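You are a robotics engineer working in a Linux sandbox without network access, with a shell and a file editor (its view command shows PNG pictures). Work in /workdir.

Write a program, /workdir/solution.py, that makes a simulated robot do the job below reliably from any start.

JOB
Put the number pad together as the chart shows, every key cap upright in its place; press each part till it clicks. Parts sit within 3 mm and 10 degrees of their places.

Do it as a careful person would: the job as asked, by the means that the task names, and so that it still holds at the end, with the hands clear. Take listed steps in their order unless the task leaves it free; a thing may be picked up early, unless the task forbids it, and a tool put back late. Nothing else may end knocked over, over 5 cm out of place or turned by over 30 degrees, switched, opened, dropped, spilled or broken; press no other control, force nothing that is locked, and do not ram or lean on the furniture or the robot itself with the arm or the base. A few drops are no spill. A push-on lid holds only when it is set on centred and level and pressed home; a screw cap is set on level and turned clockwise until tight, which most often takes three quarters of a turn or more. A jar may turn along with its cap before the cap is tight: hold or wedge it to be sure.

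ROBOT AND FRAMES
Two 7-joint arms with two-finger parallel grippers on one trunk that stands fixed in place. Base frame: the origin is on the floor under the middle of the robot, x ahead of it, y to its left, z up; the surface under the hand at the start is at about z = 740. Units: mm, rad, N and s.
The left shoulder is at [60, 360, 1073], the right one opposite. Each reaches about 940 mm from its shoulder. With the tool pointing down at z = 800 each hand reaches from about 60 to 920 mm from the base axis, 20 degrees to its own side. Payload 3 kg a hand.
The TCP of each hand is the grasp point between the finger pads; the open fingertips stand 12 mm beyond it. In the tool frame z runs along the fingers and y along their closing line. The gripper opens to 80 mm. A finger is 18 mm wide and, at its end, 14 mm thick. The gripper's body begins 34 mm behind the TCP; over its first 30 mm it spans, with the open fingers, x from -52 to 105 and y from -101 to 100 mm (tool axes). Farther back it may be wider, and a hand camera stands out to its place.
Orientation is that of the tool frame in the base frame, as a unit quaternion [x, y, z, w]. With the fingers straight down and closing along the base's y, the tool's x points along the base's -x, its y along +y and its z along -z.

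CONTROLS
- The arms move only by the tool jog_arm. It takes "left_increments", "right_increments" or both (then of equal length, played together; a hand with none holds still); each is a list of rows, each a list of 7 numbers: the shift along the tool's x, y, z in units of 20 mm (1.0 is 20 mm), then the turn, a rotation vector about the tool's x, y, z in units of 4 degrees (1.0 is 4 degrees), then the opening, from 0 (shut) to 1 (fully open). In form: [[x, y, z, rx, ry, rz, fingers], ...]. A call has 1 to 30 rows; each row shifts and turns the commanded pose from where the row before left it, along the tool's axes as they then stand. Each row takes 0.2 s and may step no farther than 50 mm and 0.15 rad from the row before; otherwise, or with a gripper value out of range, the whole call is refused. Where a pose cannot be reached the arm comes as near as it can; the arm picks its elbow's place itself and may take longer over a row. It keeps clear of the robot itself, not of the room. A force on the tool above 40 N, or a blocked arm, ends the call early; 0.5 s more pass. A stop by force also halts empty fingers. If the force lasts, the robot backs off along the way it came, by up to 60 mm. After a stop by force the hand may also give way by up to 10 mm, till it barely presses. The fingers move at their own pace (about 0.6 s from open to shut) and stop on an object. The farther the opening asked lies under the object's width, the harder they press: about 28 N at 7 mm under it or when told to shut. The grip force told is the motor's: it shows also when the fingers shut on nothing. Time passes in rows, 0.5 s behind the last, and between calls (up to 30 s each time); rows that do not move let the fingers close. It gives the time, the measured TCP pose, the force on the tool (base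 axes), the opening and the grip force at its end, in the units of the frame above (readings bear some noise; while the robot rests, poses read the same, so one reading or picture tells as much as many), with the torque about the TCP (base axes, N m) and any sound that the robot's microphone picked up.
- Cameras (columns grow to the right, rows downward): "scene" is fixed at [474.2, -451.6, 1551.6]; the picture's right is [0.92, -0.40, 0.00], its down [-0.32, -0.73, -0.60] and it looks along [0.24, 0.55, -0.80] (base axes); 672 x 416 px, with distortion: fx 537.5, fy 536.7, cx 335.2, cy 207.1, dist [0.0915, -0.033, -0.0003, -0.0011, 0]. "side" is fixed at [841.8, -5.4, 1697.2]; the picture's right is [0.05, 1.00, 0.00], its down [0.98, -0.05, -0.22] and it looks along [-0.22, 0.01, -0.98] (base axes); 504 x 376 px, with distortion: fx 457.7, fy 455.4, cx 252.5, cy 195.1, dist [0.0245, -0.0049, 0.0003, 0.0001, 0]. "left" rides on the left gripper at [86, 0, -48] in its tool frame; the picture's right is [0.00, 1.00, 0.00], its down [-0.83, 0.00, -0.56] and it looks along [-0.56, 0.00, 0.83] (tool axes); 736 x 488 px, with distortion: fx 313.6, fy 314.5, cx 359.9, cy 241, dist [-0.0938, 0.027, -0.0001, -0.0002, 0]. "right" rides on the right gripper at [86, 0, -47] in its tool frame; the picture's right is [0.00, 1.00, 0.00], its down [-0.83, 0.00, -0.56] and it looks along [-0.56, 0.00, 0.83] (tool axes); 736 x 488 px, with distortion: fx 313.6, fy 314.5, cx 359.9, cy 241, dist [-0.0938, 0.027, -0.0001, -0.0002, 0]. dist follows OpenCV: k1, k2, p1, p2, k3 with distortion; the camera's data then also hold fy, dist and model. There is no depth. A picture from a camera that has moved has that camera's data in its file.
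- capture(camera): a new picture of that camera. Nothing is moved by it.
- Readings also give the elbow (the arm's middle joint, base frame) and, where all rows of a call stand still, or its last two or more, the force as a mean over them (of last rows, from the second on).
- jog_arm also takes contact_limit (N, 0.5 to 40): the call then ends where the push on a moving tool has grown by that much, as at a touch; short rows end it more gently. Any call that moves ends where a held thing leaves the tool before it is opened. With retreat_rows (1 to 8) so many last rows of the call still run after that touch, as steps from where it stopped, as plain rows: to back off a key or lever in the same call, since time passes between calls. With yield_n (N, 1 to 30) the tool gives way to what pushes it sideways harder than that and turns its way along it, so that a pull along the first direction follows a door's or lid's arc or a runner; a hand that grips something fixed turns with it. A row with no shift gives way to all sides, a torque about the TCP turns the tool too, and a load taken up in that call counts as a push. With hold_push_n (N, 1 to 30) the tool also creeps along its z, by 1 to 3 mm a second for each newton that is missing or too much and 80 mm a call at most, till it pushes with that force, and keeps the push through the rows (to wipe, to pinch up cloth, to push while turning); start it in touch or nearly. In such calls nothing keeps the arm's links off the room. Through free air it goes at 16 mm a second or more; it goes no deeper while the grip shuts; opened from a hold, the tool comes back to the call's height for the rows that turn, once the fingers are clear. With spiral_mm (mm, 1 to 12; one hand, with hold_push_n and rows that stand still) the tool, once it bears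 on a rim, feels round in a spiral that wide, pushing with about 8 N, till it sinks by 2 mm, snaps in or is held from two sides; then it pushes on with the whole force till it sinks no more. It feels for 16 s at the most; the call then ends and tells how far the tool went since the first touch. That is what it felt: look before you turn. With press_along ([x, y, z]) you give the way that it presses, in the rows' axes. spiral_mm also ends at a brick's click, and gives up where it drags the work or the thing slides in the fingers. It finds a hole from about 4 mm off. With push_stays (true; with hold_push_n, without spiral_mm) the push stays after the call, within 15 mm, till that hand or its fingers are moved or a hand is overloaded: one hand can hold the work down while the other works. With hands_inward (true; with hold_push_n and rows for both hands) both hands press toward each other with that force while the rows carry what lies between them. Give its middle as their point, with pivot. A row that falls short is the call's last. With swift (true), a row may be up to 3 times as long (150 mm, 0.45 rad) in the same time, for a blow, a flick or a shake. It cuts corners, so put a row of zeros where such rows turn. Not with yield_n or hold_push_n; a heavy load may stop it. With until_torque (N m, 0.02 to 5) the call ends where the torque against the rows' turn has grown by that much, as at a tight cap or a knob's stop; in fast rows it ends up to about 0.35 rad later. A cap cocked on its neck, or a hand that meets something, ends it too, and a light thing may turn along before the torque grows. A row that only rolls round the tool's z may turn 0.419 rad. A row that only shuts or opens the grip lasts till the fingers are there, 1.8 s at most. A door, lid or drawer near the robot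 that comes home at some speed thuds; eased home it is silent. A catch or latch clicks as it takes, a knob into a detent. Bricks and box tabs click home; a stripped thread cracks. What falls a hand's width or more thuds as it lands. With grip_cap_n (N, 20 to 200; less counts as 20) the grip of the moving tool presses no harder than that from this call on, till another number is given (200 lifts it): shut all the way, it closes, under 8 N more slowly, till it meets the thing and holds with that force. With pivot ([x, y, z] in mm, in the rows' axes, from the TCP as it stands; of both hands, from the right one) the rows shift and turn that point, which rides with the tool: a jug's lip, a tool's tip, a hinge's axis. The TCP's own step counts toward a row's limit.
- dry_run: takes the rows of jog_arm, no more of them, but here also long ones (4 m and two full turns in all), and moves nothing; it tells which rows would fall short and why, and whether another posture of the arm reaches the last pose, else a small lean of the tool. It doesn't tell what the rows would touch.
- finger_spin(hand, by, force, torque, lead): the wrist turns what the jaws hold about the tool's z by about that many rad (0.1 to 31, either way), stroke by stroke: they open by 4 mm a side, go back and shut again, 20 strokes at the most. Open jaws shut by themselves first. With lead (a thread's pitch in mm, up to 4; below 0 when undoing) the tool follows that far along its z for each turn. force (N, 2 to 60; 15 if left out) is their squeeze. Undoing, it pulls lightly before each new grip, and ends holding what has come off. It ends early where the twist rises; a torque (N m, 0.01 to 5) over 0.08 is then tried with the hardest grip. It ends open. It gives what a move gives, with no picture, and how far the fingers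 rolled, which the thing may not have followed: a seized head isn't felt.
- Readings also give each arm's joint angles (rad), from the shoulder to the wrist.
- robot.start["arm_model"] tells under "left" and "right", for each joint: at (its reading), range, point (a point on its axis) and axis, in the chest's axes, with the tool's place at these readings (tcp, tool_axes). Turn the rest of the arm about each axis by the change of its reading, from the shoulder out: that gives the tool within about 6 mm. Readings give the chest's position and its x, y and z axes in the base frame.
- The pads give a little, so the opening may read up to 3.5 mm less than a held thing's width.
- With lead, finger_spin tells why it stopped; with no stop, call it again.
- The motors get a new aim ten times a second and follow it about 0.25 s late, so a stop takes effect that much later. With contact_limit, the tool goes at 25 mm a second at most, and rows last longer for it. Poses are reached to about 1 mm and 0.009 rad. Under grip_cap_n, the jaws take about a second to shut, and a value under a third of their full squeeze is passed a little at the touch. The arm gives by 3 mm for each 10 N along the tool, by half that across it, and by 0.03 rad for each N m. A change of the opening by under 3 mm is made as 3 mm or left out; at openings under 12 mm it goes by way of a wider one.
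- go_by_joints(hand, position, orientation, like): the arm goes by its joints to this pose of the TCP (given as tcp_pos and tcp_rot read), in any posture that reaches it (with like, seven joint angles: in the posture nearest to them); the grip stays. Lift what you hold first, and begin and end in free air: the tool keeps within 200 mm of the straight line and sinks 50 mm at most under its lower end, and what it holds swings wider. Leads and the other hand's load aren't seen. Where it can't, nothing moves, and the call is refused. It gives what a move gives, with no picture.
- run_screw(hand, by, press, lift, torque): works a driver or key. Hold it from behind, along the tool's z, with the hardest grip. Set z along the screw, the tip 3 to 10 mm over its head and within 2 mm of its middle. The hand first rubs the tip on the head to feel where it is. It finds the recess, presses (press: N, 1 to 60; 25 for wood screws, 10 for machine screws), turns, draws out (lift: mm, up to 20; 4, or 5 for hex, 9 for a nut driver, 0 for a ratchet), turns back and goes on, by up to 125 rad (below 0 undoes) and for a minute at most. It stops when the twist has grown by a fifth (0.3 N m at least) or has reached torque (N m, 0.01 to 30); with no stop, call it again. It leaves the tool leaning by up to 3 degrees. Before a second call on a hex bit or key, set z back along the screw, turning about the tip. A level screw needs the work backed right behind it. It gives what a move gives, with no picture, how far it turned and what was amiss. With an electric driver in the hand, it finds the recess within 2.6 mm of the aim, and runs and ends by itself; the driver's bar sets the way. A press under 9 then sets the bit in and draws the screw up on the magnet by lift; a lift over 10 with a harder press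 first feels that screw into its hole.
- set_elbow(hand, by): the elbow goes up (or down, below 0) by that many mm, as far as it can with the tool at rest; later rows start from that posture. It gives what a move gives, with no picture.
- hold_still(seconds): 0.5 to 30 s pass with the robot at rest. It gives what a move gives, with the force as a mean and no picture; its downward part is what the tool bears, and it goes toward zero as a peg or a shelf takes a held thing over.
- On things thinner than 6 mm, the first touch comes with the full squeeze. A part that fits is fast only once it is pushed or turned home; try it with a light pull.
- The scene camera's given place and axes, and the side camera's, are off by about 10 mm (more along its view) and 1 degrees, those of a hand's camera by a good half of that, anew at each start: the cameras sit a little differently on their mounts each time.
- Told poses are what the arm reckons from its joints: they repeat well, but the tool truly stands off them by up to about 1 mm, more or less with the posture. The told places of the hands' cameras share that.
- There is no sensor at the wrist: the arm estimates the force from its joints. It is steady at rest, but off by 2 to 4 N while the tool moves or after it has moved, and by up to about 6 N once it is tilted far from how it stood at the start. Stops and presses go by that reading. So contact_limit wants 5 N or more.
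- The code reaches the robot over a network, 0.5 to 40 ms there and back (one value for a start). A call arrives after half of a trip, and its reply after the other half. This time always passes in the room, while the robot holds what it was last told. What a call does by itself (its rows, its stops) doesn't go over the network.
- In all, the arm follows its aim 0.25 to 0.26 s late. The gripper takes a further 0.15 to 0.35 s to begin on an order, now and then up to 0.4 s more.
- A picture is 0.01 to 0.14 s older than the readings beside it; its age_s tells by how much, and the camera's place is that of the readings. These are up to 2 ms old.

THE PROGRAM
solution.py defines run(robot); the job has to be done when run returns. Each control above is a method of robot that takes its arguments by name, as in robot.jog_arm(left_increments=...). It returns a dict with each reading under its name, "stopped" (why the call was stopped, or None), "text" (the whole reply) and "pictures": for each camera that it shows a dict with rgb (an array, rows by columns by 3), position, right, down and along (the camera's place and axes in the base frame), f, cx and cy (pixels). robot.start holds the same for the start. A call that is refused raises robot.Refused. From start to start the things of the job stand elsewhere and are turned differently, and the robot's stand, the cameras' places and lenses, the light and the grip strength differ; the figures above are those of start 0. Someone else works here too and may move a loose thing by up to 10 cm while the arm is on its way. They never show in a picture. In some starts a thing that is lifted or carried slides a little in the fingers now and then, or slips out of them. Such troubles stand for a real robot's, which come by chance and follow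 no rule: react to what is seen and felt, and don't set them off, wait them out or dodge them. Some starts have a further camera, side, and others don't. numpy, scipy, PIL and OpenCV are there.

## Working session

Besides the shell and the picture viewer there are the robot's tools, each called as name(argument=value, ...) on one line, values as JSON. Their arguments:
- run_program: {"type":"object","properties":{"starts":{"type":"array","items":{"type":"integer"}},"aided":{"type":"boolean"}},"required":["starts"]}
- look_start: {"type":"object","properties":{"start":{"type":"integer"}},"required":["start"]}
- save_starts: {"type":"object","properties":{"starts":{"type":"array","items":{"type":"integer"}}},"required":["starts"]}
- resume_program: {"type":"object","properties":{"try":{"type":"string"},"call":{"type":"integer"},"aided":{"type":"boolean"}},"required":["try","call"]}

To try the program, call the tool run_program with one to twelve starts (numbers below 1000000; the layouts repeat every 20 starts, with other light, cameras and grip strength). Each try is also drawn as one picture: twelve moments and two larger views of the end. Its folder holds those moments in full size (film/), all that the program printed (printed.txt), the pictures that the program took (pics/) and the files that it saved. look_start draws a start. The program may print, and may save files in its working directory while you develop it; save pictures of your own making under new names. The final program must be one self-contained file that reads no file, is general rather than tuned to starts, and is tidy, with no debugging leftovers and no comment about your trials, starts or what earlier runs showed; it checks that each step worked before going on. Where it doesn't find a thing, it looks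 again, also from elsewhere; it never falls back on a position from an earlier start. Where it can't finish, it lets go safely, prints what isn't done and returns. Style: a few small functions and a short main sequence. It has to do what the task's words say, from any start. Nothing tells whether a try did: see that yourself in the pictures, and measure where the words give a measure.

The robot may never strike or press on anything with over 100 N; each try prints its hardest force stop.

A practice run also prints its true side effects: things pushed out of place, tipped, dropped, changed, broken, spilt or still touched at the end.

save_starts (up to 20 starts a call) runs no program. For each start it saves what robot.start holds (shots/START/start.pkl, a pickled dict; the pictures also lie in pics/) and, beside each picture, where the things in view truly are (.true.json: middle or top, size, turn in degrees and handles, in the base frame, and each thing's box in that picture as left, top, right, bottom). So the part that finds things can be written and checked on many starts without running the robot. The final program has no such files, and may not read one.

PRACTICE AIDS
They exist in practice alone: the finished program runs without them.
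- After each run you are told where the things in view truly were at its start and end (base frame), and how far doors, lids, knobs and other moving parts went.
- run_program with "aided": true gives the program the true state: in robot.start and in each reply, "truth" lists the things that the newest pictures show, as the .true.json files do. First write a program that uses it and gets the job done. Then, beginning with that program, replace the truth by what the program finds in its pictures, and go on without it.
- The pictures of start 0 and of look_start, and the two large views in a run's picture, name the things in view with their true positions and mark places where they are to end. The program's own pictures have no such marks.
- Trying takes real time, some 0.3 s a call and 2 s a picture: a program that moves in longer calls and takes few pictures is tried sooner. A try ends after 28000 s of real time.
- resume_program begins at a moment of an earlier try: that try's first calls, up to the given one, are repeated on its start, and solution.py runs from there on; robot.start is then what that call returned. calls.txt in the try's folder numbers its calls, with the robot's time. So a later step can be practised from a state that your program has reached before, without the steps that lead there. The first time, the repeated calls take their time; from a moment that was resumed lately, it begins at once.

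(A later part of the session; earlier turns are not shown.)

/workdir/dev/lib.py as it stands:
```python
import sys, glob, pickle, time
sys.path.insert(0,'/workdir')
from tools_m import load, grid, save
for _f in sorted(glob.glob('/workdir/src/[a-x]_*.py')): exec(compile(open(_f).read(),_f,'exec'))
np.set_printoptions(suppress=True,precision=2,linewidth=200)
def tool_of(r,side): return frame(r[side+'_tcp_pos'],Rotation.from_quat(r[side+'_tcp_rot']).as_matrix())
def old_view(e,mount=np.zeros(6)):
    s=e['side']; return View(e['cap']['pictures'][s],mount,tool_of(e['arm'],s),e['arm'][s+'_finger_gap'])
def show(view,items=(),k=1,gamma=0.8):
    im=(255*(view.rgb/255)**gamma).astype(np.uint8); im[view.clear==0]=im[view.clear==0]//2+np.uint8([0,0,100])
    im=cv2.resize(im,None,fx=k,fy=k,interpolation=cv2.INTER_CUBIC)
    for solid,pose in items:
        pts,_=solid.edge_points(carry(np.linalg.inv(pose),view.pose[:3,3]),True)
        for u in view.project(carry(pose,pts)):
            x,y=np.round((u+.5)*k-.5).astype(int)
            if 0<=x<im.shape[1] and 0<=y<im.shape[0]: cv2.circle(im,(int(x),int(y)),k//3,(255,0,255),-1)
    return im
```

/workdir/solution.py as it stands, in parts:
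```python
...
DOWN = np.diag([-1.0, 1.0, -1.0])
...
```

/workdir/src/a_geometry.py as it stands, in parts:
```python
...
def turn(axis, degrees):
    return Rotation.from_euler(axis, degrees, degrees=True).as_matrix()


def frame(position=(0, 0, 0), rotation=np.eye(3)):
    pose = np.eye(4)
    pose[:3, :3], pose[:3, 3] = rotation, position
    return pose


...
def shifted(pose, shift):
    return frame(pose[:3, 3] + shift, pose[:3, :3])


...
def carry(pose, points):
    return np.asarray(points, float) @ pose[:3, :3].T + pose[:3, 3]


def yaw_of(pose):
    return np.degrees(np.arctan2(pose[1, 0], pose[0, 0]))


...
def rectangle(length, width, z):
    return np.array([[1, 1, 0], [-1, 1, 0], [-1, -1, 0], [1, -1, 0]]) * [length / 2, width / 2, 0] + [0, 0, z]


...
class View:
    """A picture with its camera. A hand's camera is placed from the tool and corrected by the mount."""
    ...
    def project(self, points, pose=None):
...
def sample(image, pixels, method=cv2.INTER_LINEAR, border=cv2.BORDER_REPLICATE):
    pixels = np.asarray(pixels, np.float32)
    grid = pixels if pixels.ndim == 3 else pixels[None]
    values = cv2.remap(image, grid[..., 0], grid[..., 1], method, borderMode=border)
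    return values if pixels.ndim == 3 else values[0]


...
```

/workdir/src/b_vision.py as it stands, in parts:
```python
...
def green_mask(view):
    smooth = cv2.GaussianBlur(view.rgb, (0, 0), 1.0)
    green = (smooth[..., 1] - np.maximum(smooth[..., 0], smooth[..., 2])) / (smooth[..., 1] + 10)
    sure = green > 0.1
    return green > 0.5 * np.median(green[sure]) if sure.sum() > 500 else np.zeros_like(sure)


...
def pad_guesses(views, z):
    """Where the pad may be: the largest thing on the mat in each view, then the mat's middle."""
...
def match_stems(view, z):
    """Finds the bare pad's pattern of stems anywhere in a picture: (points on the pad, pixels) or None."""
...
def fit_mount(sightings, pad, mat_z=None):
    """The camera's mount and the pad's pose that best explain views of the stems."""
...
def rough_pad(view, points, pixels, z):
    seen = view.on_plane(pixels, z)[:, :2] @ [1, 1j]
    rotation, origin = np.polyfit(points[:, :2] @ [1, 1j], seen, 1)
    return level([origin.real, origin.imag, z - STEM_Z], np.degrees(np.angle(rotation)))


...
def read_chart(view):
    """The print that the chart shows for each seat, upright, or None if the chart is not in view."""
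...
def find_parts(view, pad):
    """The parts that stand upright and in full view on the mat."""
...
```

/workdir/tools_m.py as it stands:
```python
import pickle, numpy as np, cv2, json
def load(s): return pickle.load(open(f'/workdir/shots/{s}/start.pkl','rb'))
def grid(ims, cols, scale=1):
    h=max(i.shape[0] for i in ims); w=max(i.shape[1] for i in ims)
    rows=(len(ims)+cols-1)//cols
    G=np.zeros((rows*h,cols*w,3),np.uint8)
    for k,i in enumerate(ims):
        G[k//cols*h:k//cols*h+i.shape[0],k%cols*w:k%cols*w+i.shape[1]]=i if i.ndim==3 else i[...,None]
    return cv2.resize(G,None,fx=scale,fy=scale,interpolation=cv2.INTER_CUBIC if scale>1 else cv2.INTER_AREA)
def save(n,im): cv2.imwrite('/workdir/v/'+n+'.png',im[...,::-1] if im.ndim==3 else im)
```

View /workdir/v/a.png

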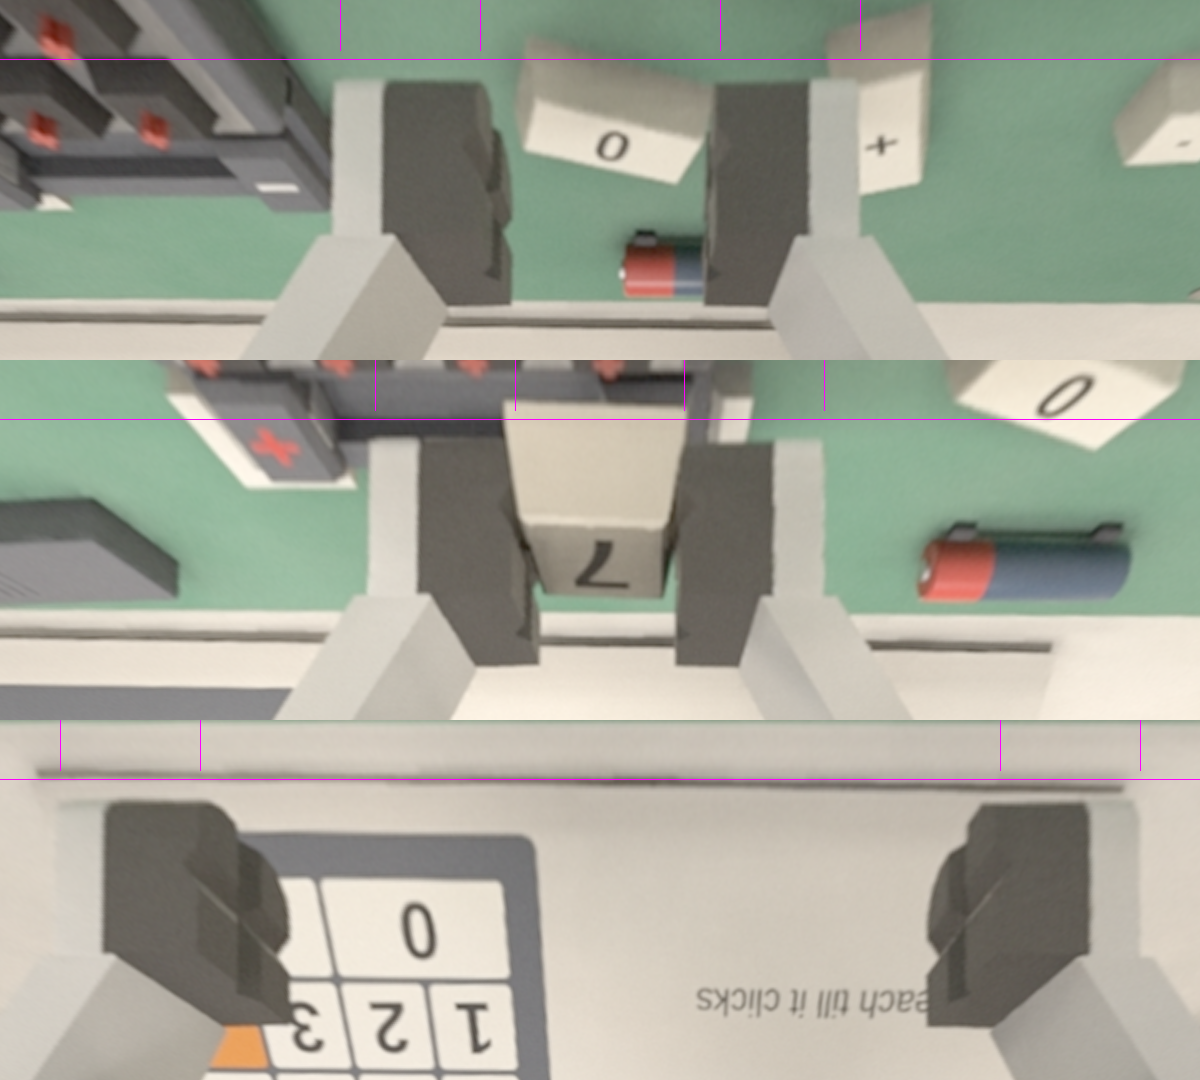

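```bash
cd /workdir/src; cat > c_arm.py <<'E'


# ---------------------------------------------------------------- the arms

REACH = 712.0           # of the wrist's middle from the shoulder
TABLE_Z = 740.0
GRIP_N = 20


class Trouble(Exception):
    """A step did not work as it should."""


def hand_rotation(yaw=0.0, pitch=0.0, roll=0.0):
    """Fingers down, the camera toward the robot at yaw 0; pitch leans them away from the camera."""
    return turn("z", yaw) @ turn("y", -pitch) @ turn("x", roll) @ DOWN


def lowest(rotation, opening):
    """How far the fingertips reach below the TCP."""
    half = opening / 2 + FINGER_THICK
    return -carry(frame(rotation=rotation), rectangle(FINGER_WIDTH, 2 * half, TIP))[:, 2].min()


class Arm:
    def __init__(self, robot, side):
        self.robot, self.side = robot, side
        self.sign = 1 if side == "left" else -1
        self.shoulder = np.array([60.0, 360.0 * self.sign, 1073.0])
        self.reading = robot.start
        self.aim, self.opening = self.pose, min(self.gap, 80.0)
        self.mount = np.zeros(6)
        self.pad = None             # the pad's pose as this arm's camera and joints tell it
        self.clicks = 0

    @property
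    def pose(self):
        return frame(self.reading[self.side + "_tcp_pos"],
                     Rotation.from_quat(self.reading[self.side + "_tcp_rot"]).as_matrix())

    @property
    def gap(self):
        return self.reading[self.side + "_finger_gap"]

    @property
    def push(self):
        return self.reading[self.side + "_force"][2]

    def split(self, pose):
        """A hand's rotation as its yaw, counted within the wrist's range, and the lean that is left."""
        rotation = pose[:3, :3] @ DOWN
        yaw = self.sign * ((self.sign * yaw_of(rotation) + 235) % 360 - 235)
        return np.array([yaw, *Rotation.from_matrix(turn("z", -yaw) @ rotation).as_rotvec(degrees=True)])

    def reaches(self, pose):
        axis = pose[:3, 2]
        wrist = pose[:3, 3] - 207 * axis - self.shoulder
        across = np.linalg.norm(wrist - (wrist @ axis) * axis)
        twist = self.sign * (self.split(pose)[0] - np.degrees(np.arctan2(wrist[1], wrist[0])))
        return np.hypot(wrist @ axis, across - 88) <= REACH and -185 < twist < 105

    def rows(self, start, goal, step):
        first, last = self.split(start), self.split(goal)
        shift = goal[:3, 3] - start[:3, 3]
        count = int(np.ceil(max(1, np.linalg.norm(shift) / step, np.linalg.norm(last - first) / 7)))
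        rows, before = [], start
        for share in np.arange(1, count + 1) / count:
            yaw, *lean = first + share * (last - first)
            after = frame(start[:3, 3] + share * shift,
                          turn("z", yaw) @ Rotation.from_rotvec(lean, degrees=True).as_matrix() @ DOWN)
            change = np.linalg.inv(before) @ after
            rows.append([*change[:3, 3] / 20, *Rotation.from_matrix(change[:3, :3]).as_rotvec(degrees=True) / 4])
            before = after
        return rows

    def move(self, goal=None, opening=None, step=35.0, rest=0, free=True, **options):
        """Moves straight to the goal; gives the reason of a stop, or None.

        In free air the way is reckoned from the measured pose, which takes up the arm's lag; in
        touch it is reckoned from the pose last asked for."""
        self.opening = self.opening if opening is None else opening
        rows = [] if goal is None else self.rows(self.pose if free else self.aim, goal, step)
        rows = [[float(value) for value in (*row, self.opening / 80)] for row in rows + [[0] * 6] * rest]
        self.aim = self.aim if goal is None else goal
        for first in range(0, len(rows), 30):
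            self.reading = self.robot.jog_arm(**{self.side + "_increments": rows[first:first + 30]},
                                              grip_cap_n=GRIP_N, **options)
            self.clicks += any("snap" in line or "click" in line
                               for line in self.reading["text"].splitlines() if line.startswith("heard"))
            note(self, goal)  # dev
            if self.reading["stopped"]:
                self.aim = self.pose
                return self.reading["stopped"]
        return None

    def go(self, goal, opening=None, step=35.0, rest=0):
        """Moves through free air and checks the arrival."""
        for _ in range(2):
            self.move(goal, opening, step, rest)
            if np.linalg.norm(self.pose[:3, 3] - goal[:3, 3]) < 4:
                return
        raise Trouble(f"the {self.side} hand did not get to {np.round(goal[:3, 3])}")

    def travel(self, goal, clear_z, opening=None, rest=0):
        """Goes to the goal with the fingertips above clear_z on the way."""
        opening = self.opening if opening is None else opening
        least = clear_z + max(lowest(pose[:3, :3], max(opening, self.gap)) for pose in (self.pose, goal))
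        if self.pose[2, 3] < least - 3:
            self.move(shifted(self.aim, (least - self.aim[2, 3]) * UP), free=False)
        if goal[2, 3] < least - 3:
            self.go(shifted(goal, (least - goal[2, 3]) * UP), opening)
        self.go(goal, opening, rest=rest)

    def look(self):
        picture = self.robot.capture(camera=self.side)["pictures"][self.side]
        view = View(picture, self.mount, self.pose, self.gap)
        keep(self, picture, view)  # dev
        return view

    def viewpoint(self, target, distance, yaw=0.0, pitch=0.0):
        """A pose from which the camera sees the target clear of the fingers, leaning as the reach needs."""
        for extra, roll in sorted(product(range(0, 41, 4), range(-24, 25, 4)), key=lambda lean: np.hypot(*lean)):
            rotation = hand_rotation(yaw, pitch + extra, roll)
            pose = frame(target - rotation @ (CAMERA_AT + distance * np.array([-0.42, 0, 0.907])), rotation)
            if self.reaches(pose):
                return pose
        raise Trouble(f"the {self.side} camera cannot get over {np.round(target)}")

    def park(self):
        home = frame([500, 340 * self.sign, 980], DOWN)
        if np.linalg.norm(self.pose[:3, 3] - home[:3, 3]) > 10:
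            self.travel(home, TABLE_Z + 70)
E
cat > d_setup.py <<'E'


# ---------------------------------------------------------------- getting to know the workplace

def over_pad(arm):
    """The height above which the fingertips clear everything on the pad."""
    return (TABLE_Z + 25 if arm.pad is None else arm.pad[2, 3]) + 46


def look_at(arm, target, distance, yaw=0.0, pitch=0.0, opening=80):
    goal = arm.viewpoint(np.asarray(target, float), distance, yaw, pitch)
    rise = over_pad(arm) + lowest(goal[:3, :3], opening) - goal[2, 3]
    arm.travel(shifted(goal, max(rise, 0) * UP), over_pad(arm), opening, rest=1)
    return arm.look()


def find_pad(arm, guesses):
    """Looks at each guess, then around them, till the pad's stems show."""
    z = TABLE_Z + 10 + STEM_Z
    around = [np.mean(guesses, axis=0) + [dx, dy, 0] for dx, dy in product((0, -120, 120), (0, 180, -180))]
    for guess in [*guesses, *around]:
        try:
            view = look_at(arm, [*guess[:2], z], 190)
        except Trouble:
            continue
        stems = match_stems(view, z)
        if stems:
            return view, *stems
    raise Trouble("the pad was not found")


def feel_mat(arm, view):
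    """The mat's height, felt with the shut fingers on a bare spot beside the pad."""
    green = green_mask(view).astype(np.uint8)
    ring = np.array([(x, y, 0) for x, y in product(range(-24, 25, 4), repeat=2)])
    spots = [carry(arm.pad, [x, y * arm.sign, 0]) for y, x in product(range(80, 200, 10), range(-70, 110, 10))]
    bare = [spot for spot in spots if arm.reaches(frame(spot + 40 * UP, DOWN))
            and sample(green, view.project(spot + ring), cv2.INTER_NEAREST, cv2.BORDER_CONSTANT).all()]
    for spot in bare[:4]:
        arm.travel(frame(spot + (TIP + 14) * UP, DOWN), over_pad(arm), opening=0)
        arm.move(frame(spot + (TIP - 8) * UP, DOWN), step=2, contact_limit=7)
        z, touched = arm.pose[2, 3] - TIP, arm.reading["stopped"]
        arm.move(shifted(arm.aim, 20 * UP), free=False)
        if touched and abs(z - spot[2]) < 6:
            return z
    raise Trouble("the mat could not be felt")


def calibrate(arm, guesses):
    """Learns where the hand's camera truly sits and where the pad is, from several views of the stems."""
    sightings = [find_pad(arm, guesses)]
    z = TABLE_Z + 10 + STEM_Z
    arm.pad = rough_pad(*sightings[0], z)
    for yaw, pitch, distance in ((0, 0, 145), (35, 0, 160), (0, 28, 175), (-45, 0, 155), (-90, 0, 150),
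                                 (-90, 25, 175)):
        view = look_at(arm, carry(arm.pad, [0, 0, STEM_Z]), distance, arm.sign * yaw, pitch)
        stems = match_stems(view, z)
        if stems:
            sightings.append((view, *stems))
    if len(sightings) < 5:
        raise Trouble(f"the {arm.side} camera saw the stems too seldom")
    arm.mount, arm.pad, misfit = fit_mount(sightings, arm.pad)
    say("free fit", arm.side, arm.mount[:3], np.degrees(arm.mount[3:]), arm.pad[:3, 3], misfit)  # dev
    mat_z = feel_mat(arm, look_at(arm, carry(arm.pad, [0, 110 * arm.sign, 0]), 230))
    arm.mount, arm.pad, misfit = fit_mount(sightings, arm.pad, mat_z)
    say("felt fit", arm.side, arm.mount[:3], np.degrees(arm.mount[3:]), arm.pad[:3, 3], yaw_of(arm.pad), misfit)  # dev
    if misfit > 1.5:
        raise Trouble(f"the {arm.side} camera's views of the stems do not agree")


def find_chart(arm):
    """Looks along the far side of the pad for the chart and reads it; None if this arm does not see it."""
    for side, ahead, height in product((120, 0, 240), (90, 40), (200, 240)):
        goal = frame(carry(arm.pad, [ahead, side * arm.sign, height]), hand_rotation(yaw_of(arm.pad), 28))
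        if arm.reaches(goal):
            arm.travel(goal, over_pad(arm), 80, rest=1)
            prints = read_chart(arm.look())
            if prints:
                return prints
    return None
E
cat > y_dev.py <<'E'


# ---------------------------------------------------------------- development only
import pickle
LOG = []
np.set_printoptions(suppress=True, precision=2, linewidth=200)
TAG = ['']
def say(*a): print(*a)
def note(arm, goal):
    r = arm.reading
    extra = [l for l in r['text'].split('\n') if l.startswith('heard')]
    err = '' if goal is None else np.round(arm.pose[:3, 3] - goal[:3, 3], 1)
    print('   .', arm.side[0], r[arm.side + '_tcp_pos'], np.round(arm.split(arm.pose)[:3]), 'err', err, 'F', r[arm.side + '_force'], 'gap', arm.gap,
          r[arm.side + '_finger_force'], 't', r['time_s'], (r['stopped'] or '')[:90], *extra)
def keep(arm, picture, view):
    small = {k: v for k, v in picture.items() if k != 'rgb'}
    LOG.append(dict(side=arm.side, picture=small, png=cv2.imencode('.png', picture['rgb'])[1], tool=view.tool, gap=arm.gap,
                    mount=arm.mount.copy(), pad=None if arm.pad is None else arm.pad.copy(), t=arm.reading['time_s'], tag=TAG[0]))
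    print('   # picture', len(LOG) - 1, TAG[0])
def dump(): pickle.dump(LOG, open('log.pkl', 'wb'))
E
cat >> ../dev/lib.py <<'E'
def say(*a): print(*a)
def run_log(n,start=None):
    d=glob.glob(f'/workdir/runs/{n:03d}_start*')[0]; return pickle.load(open(d+'/log.pkl','rb'))
def view_of(e,mount=None):
    p=dict(e['picture']); p['rgb']=cv2.imdecode(e['png'],1); return View(p,e['mount'] if mount is None else mount,e['tool'],e['gap'])
E
cd /workdir; cat src/[a-y]_*.py > solution.py; cat >> solution.py <<'E'

def run(robot):
    left, right = Arm(robot, 'left'), Arm(robot, 'right')
    guesses = pad_guesses([View(p) for p in robot.start['pictures'].values()], TABLE_Z + 20)
    try:
        for arm, other in ((right, left), (left, right)):
            other.park()
            TAG[0] = 'cal'; calibrate(arm, [np.median(guesses[:3], axis=0)] + guesses)
            if arm is right:
                TAG[0] = 'chart'; print('chart', find_chart(arm) is not None)
            TAG[0] = 'survey'
            for x in (-55, 0, 60, 120):
                v = look_at(arm, carry(arm.pad, [x, 165 * arm.sign, 5]), 140)
                print([(f.pose[:2, 3].round(1).tolist(), round(f.sharpness, 1)) for f in find_parts(v, arm.pad)])
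        p = frame(carry(left.pad, [0, 0, 80]), DOWN)
        for k in range(3):
            left.go(shifted(p, [20 * (k - 1), 30, 10])); left.go(p)
            for i in range(5): left.move(shifted(p, [0, 0, -2 * i * (k == 1)]), rest=k == 2)
    finally:
        dump()
E
```

```text
(no output)
```

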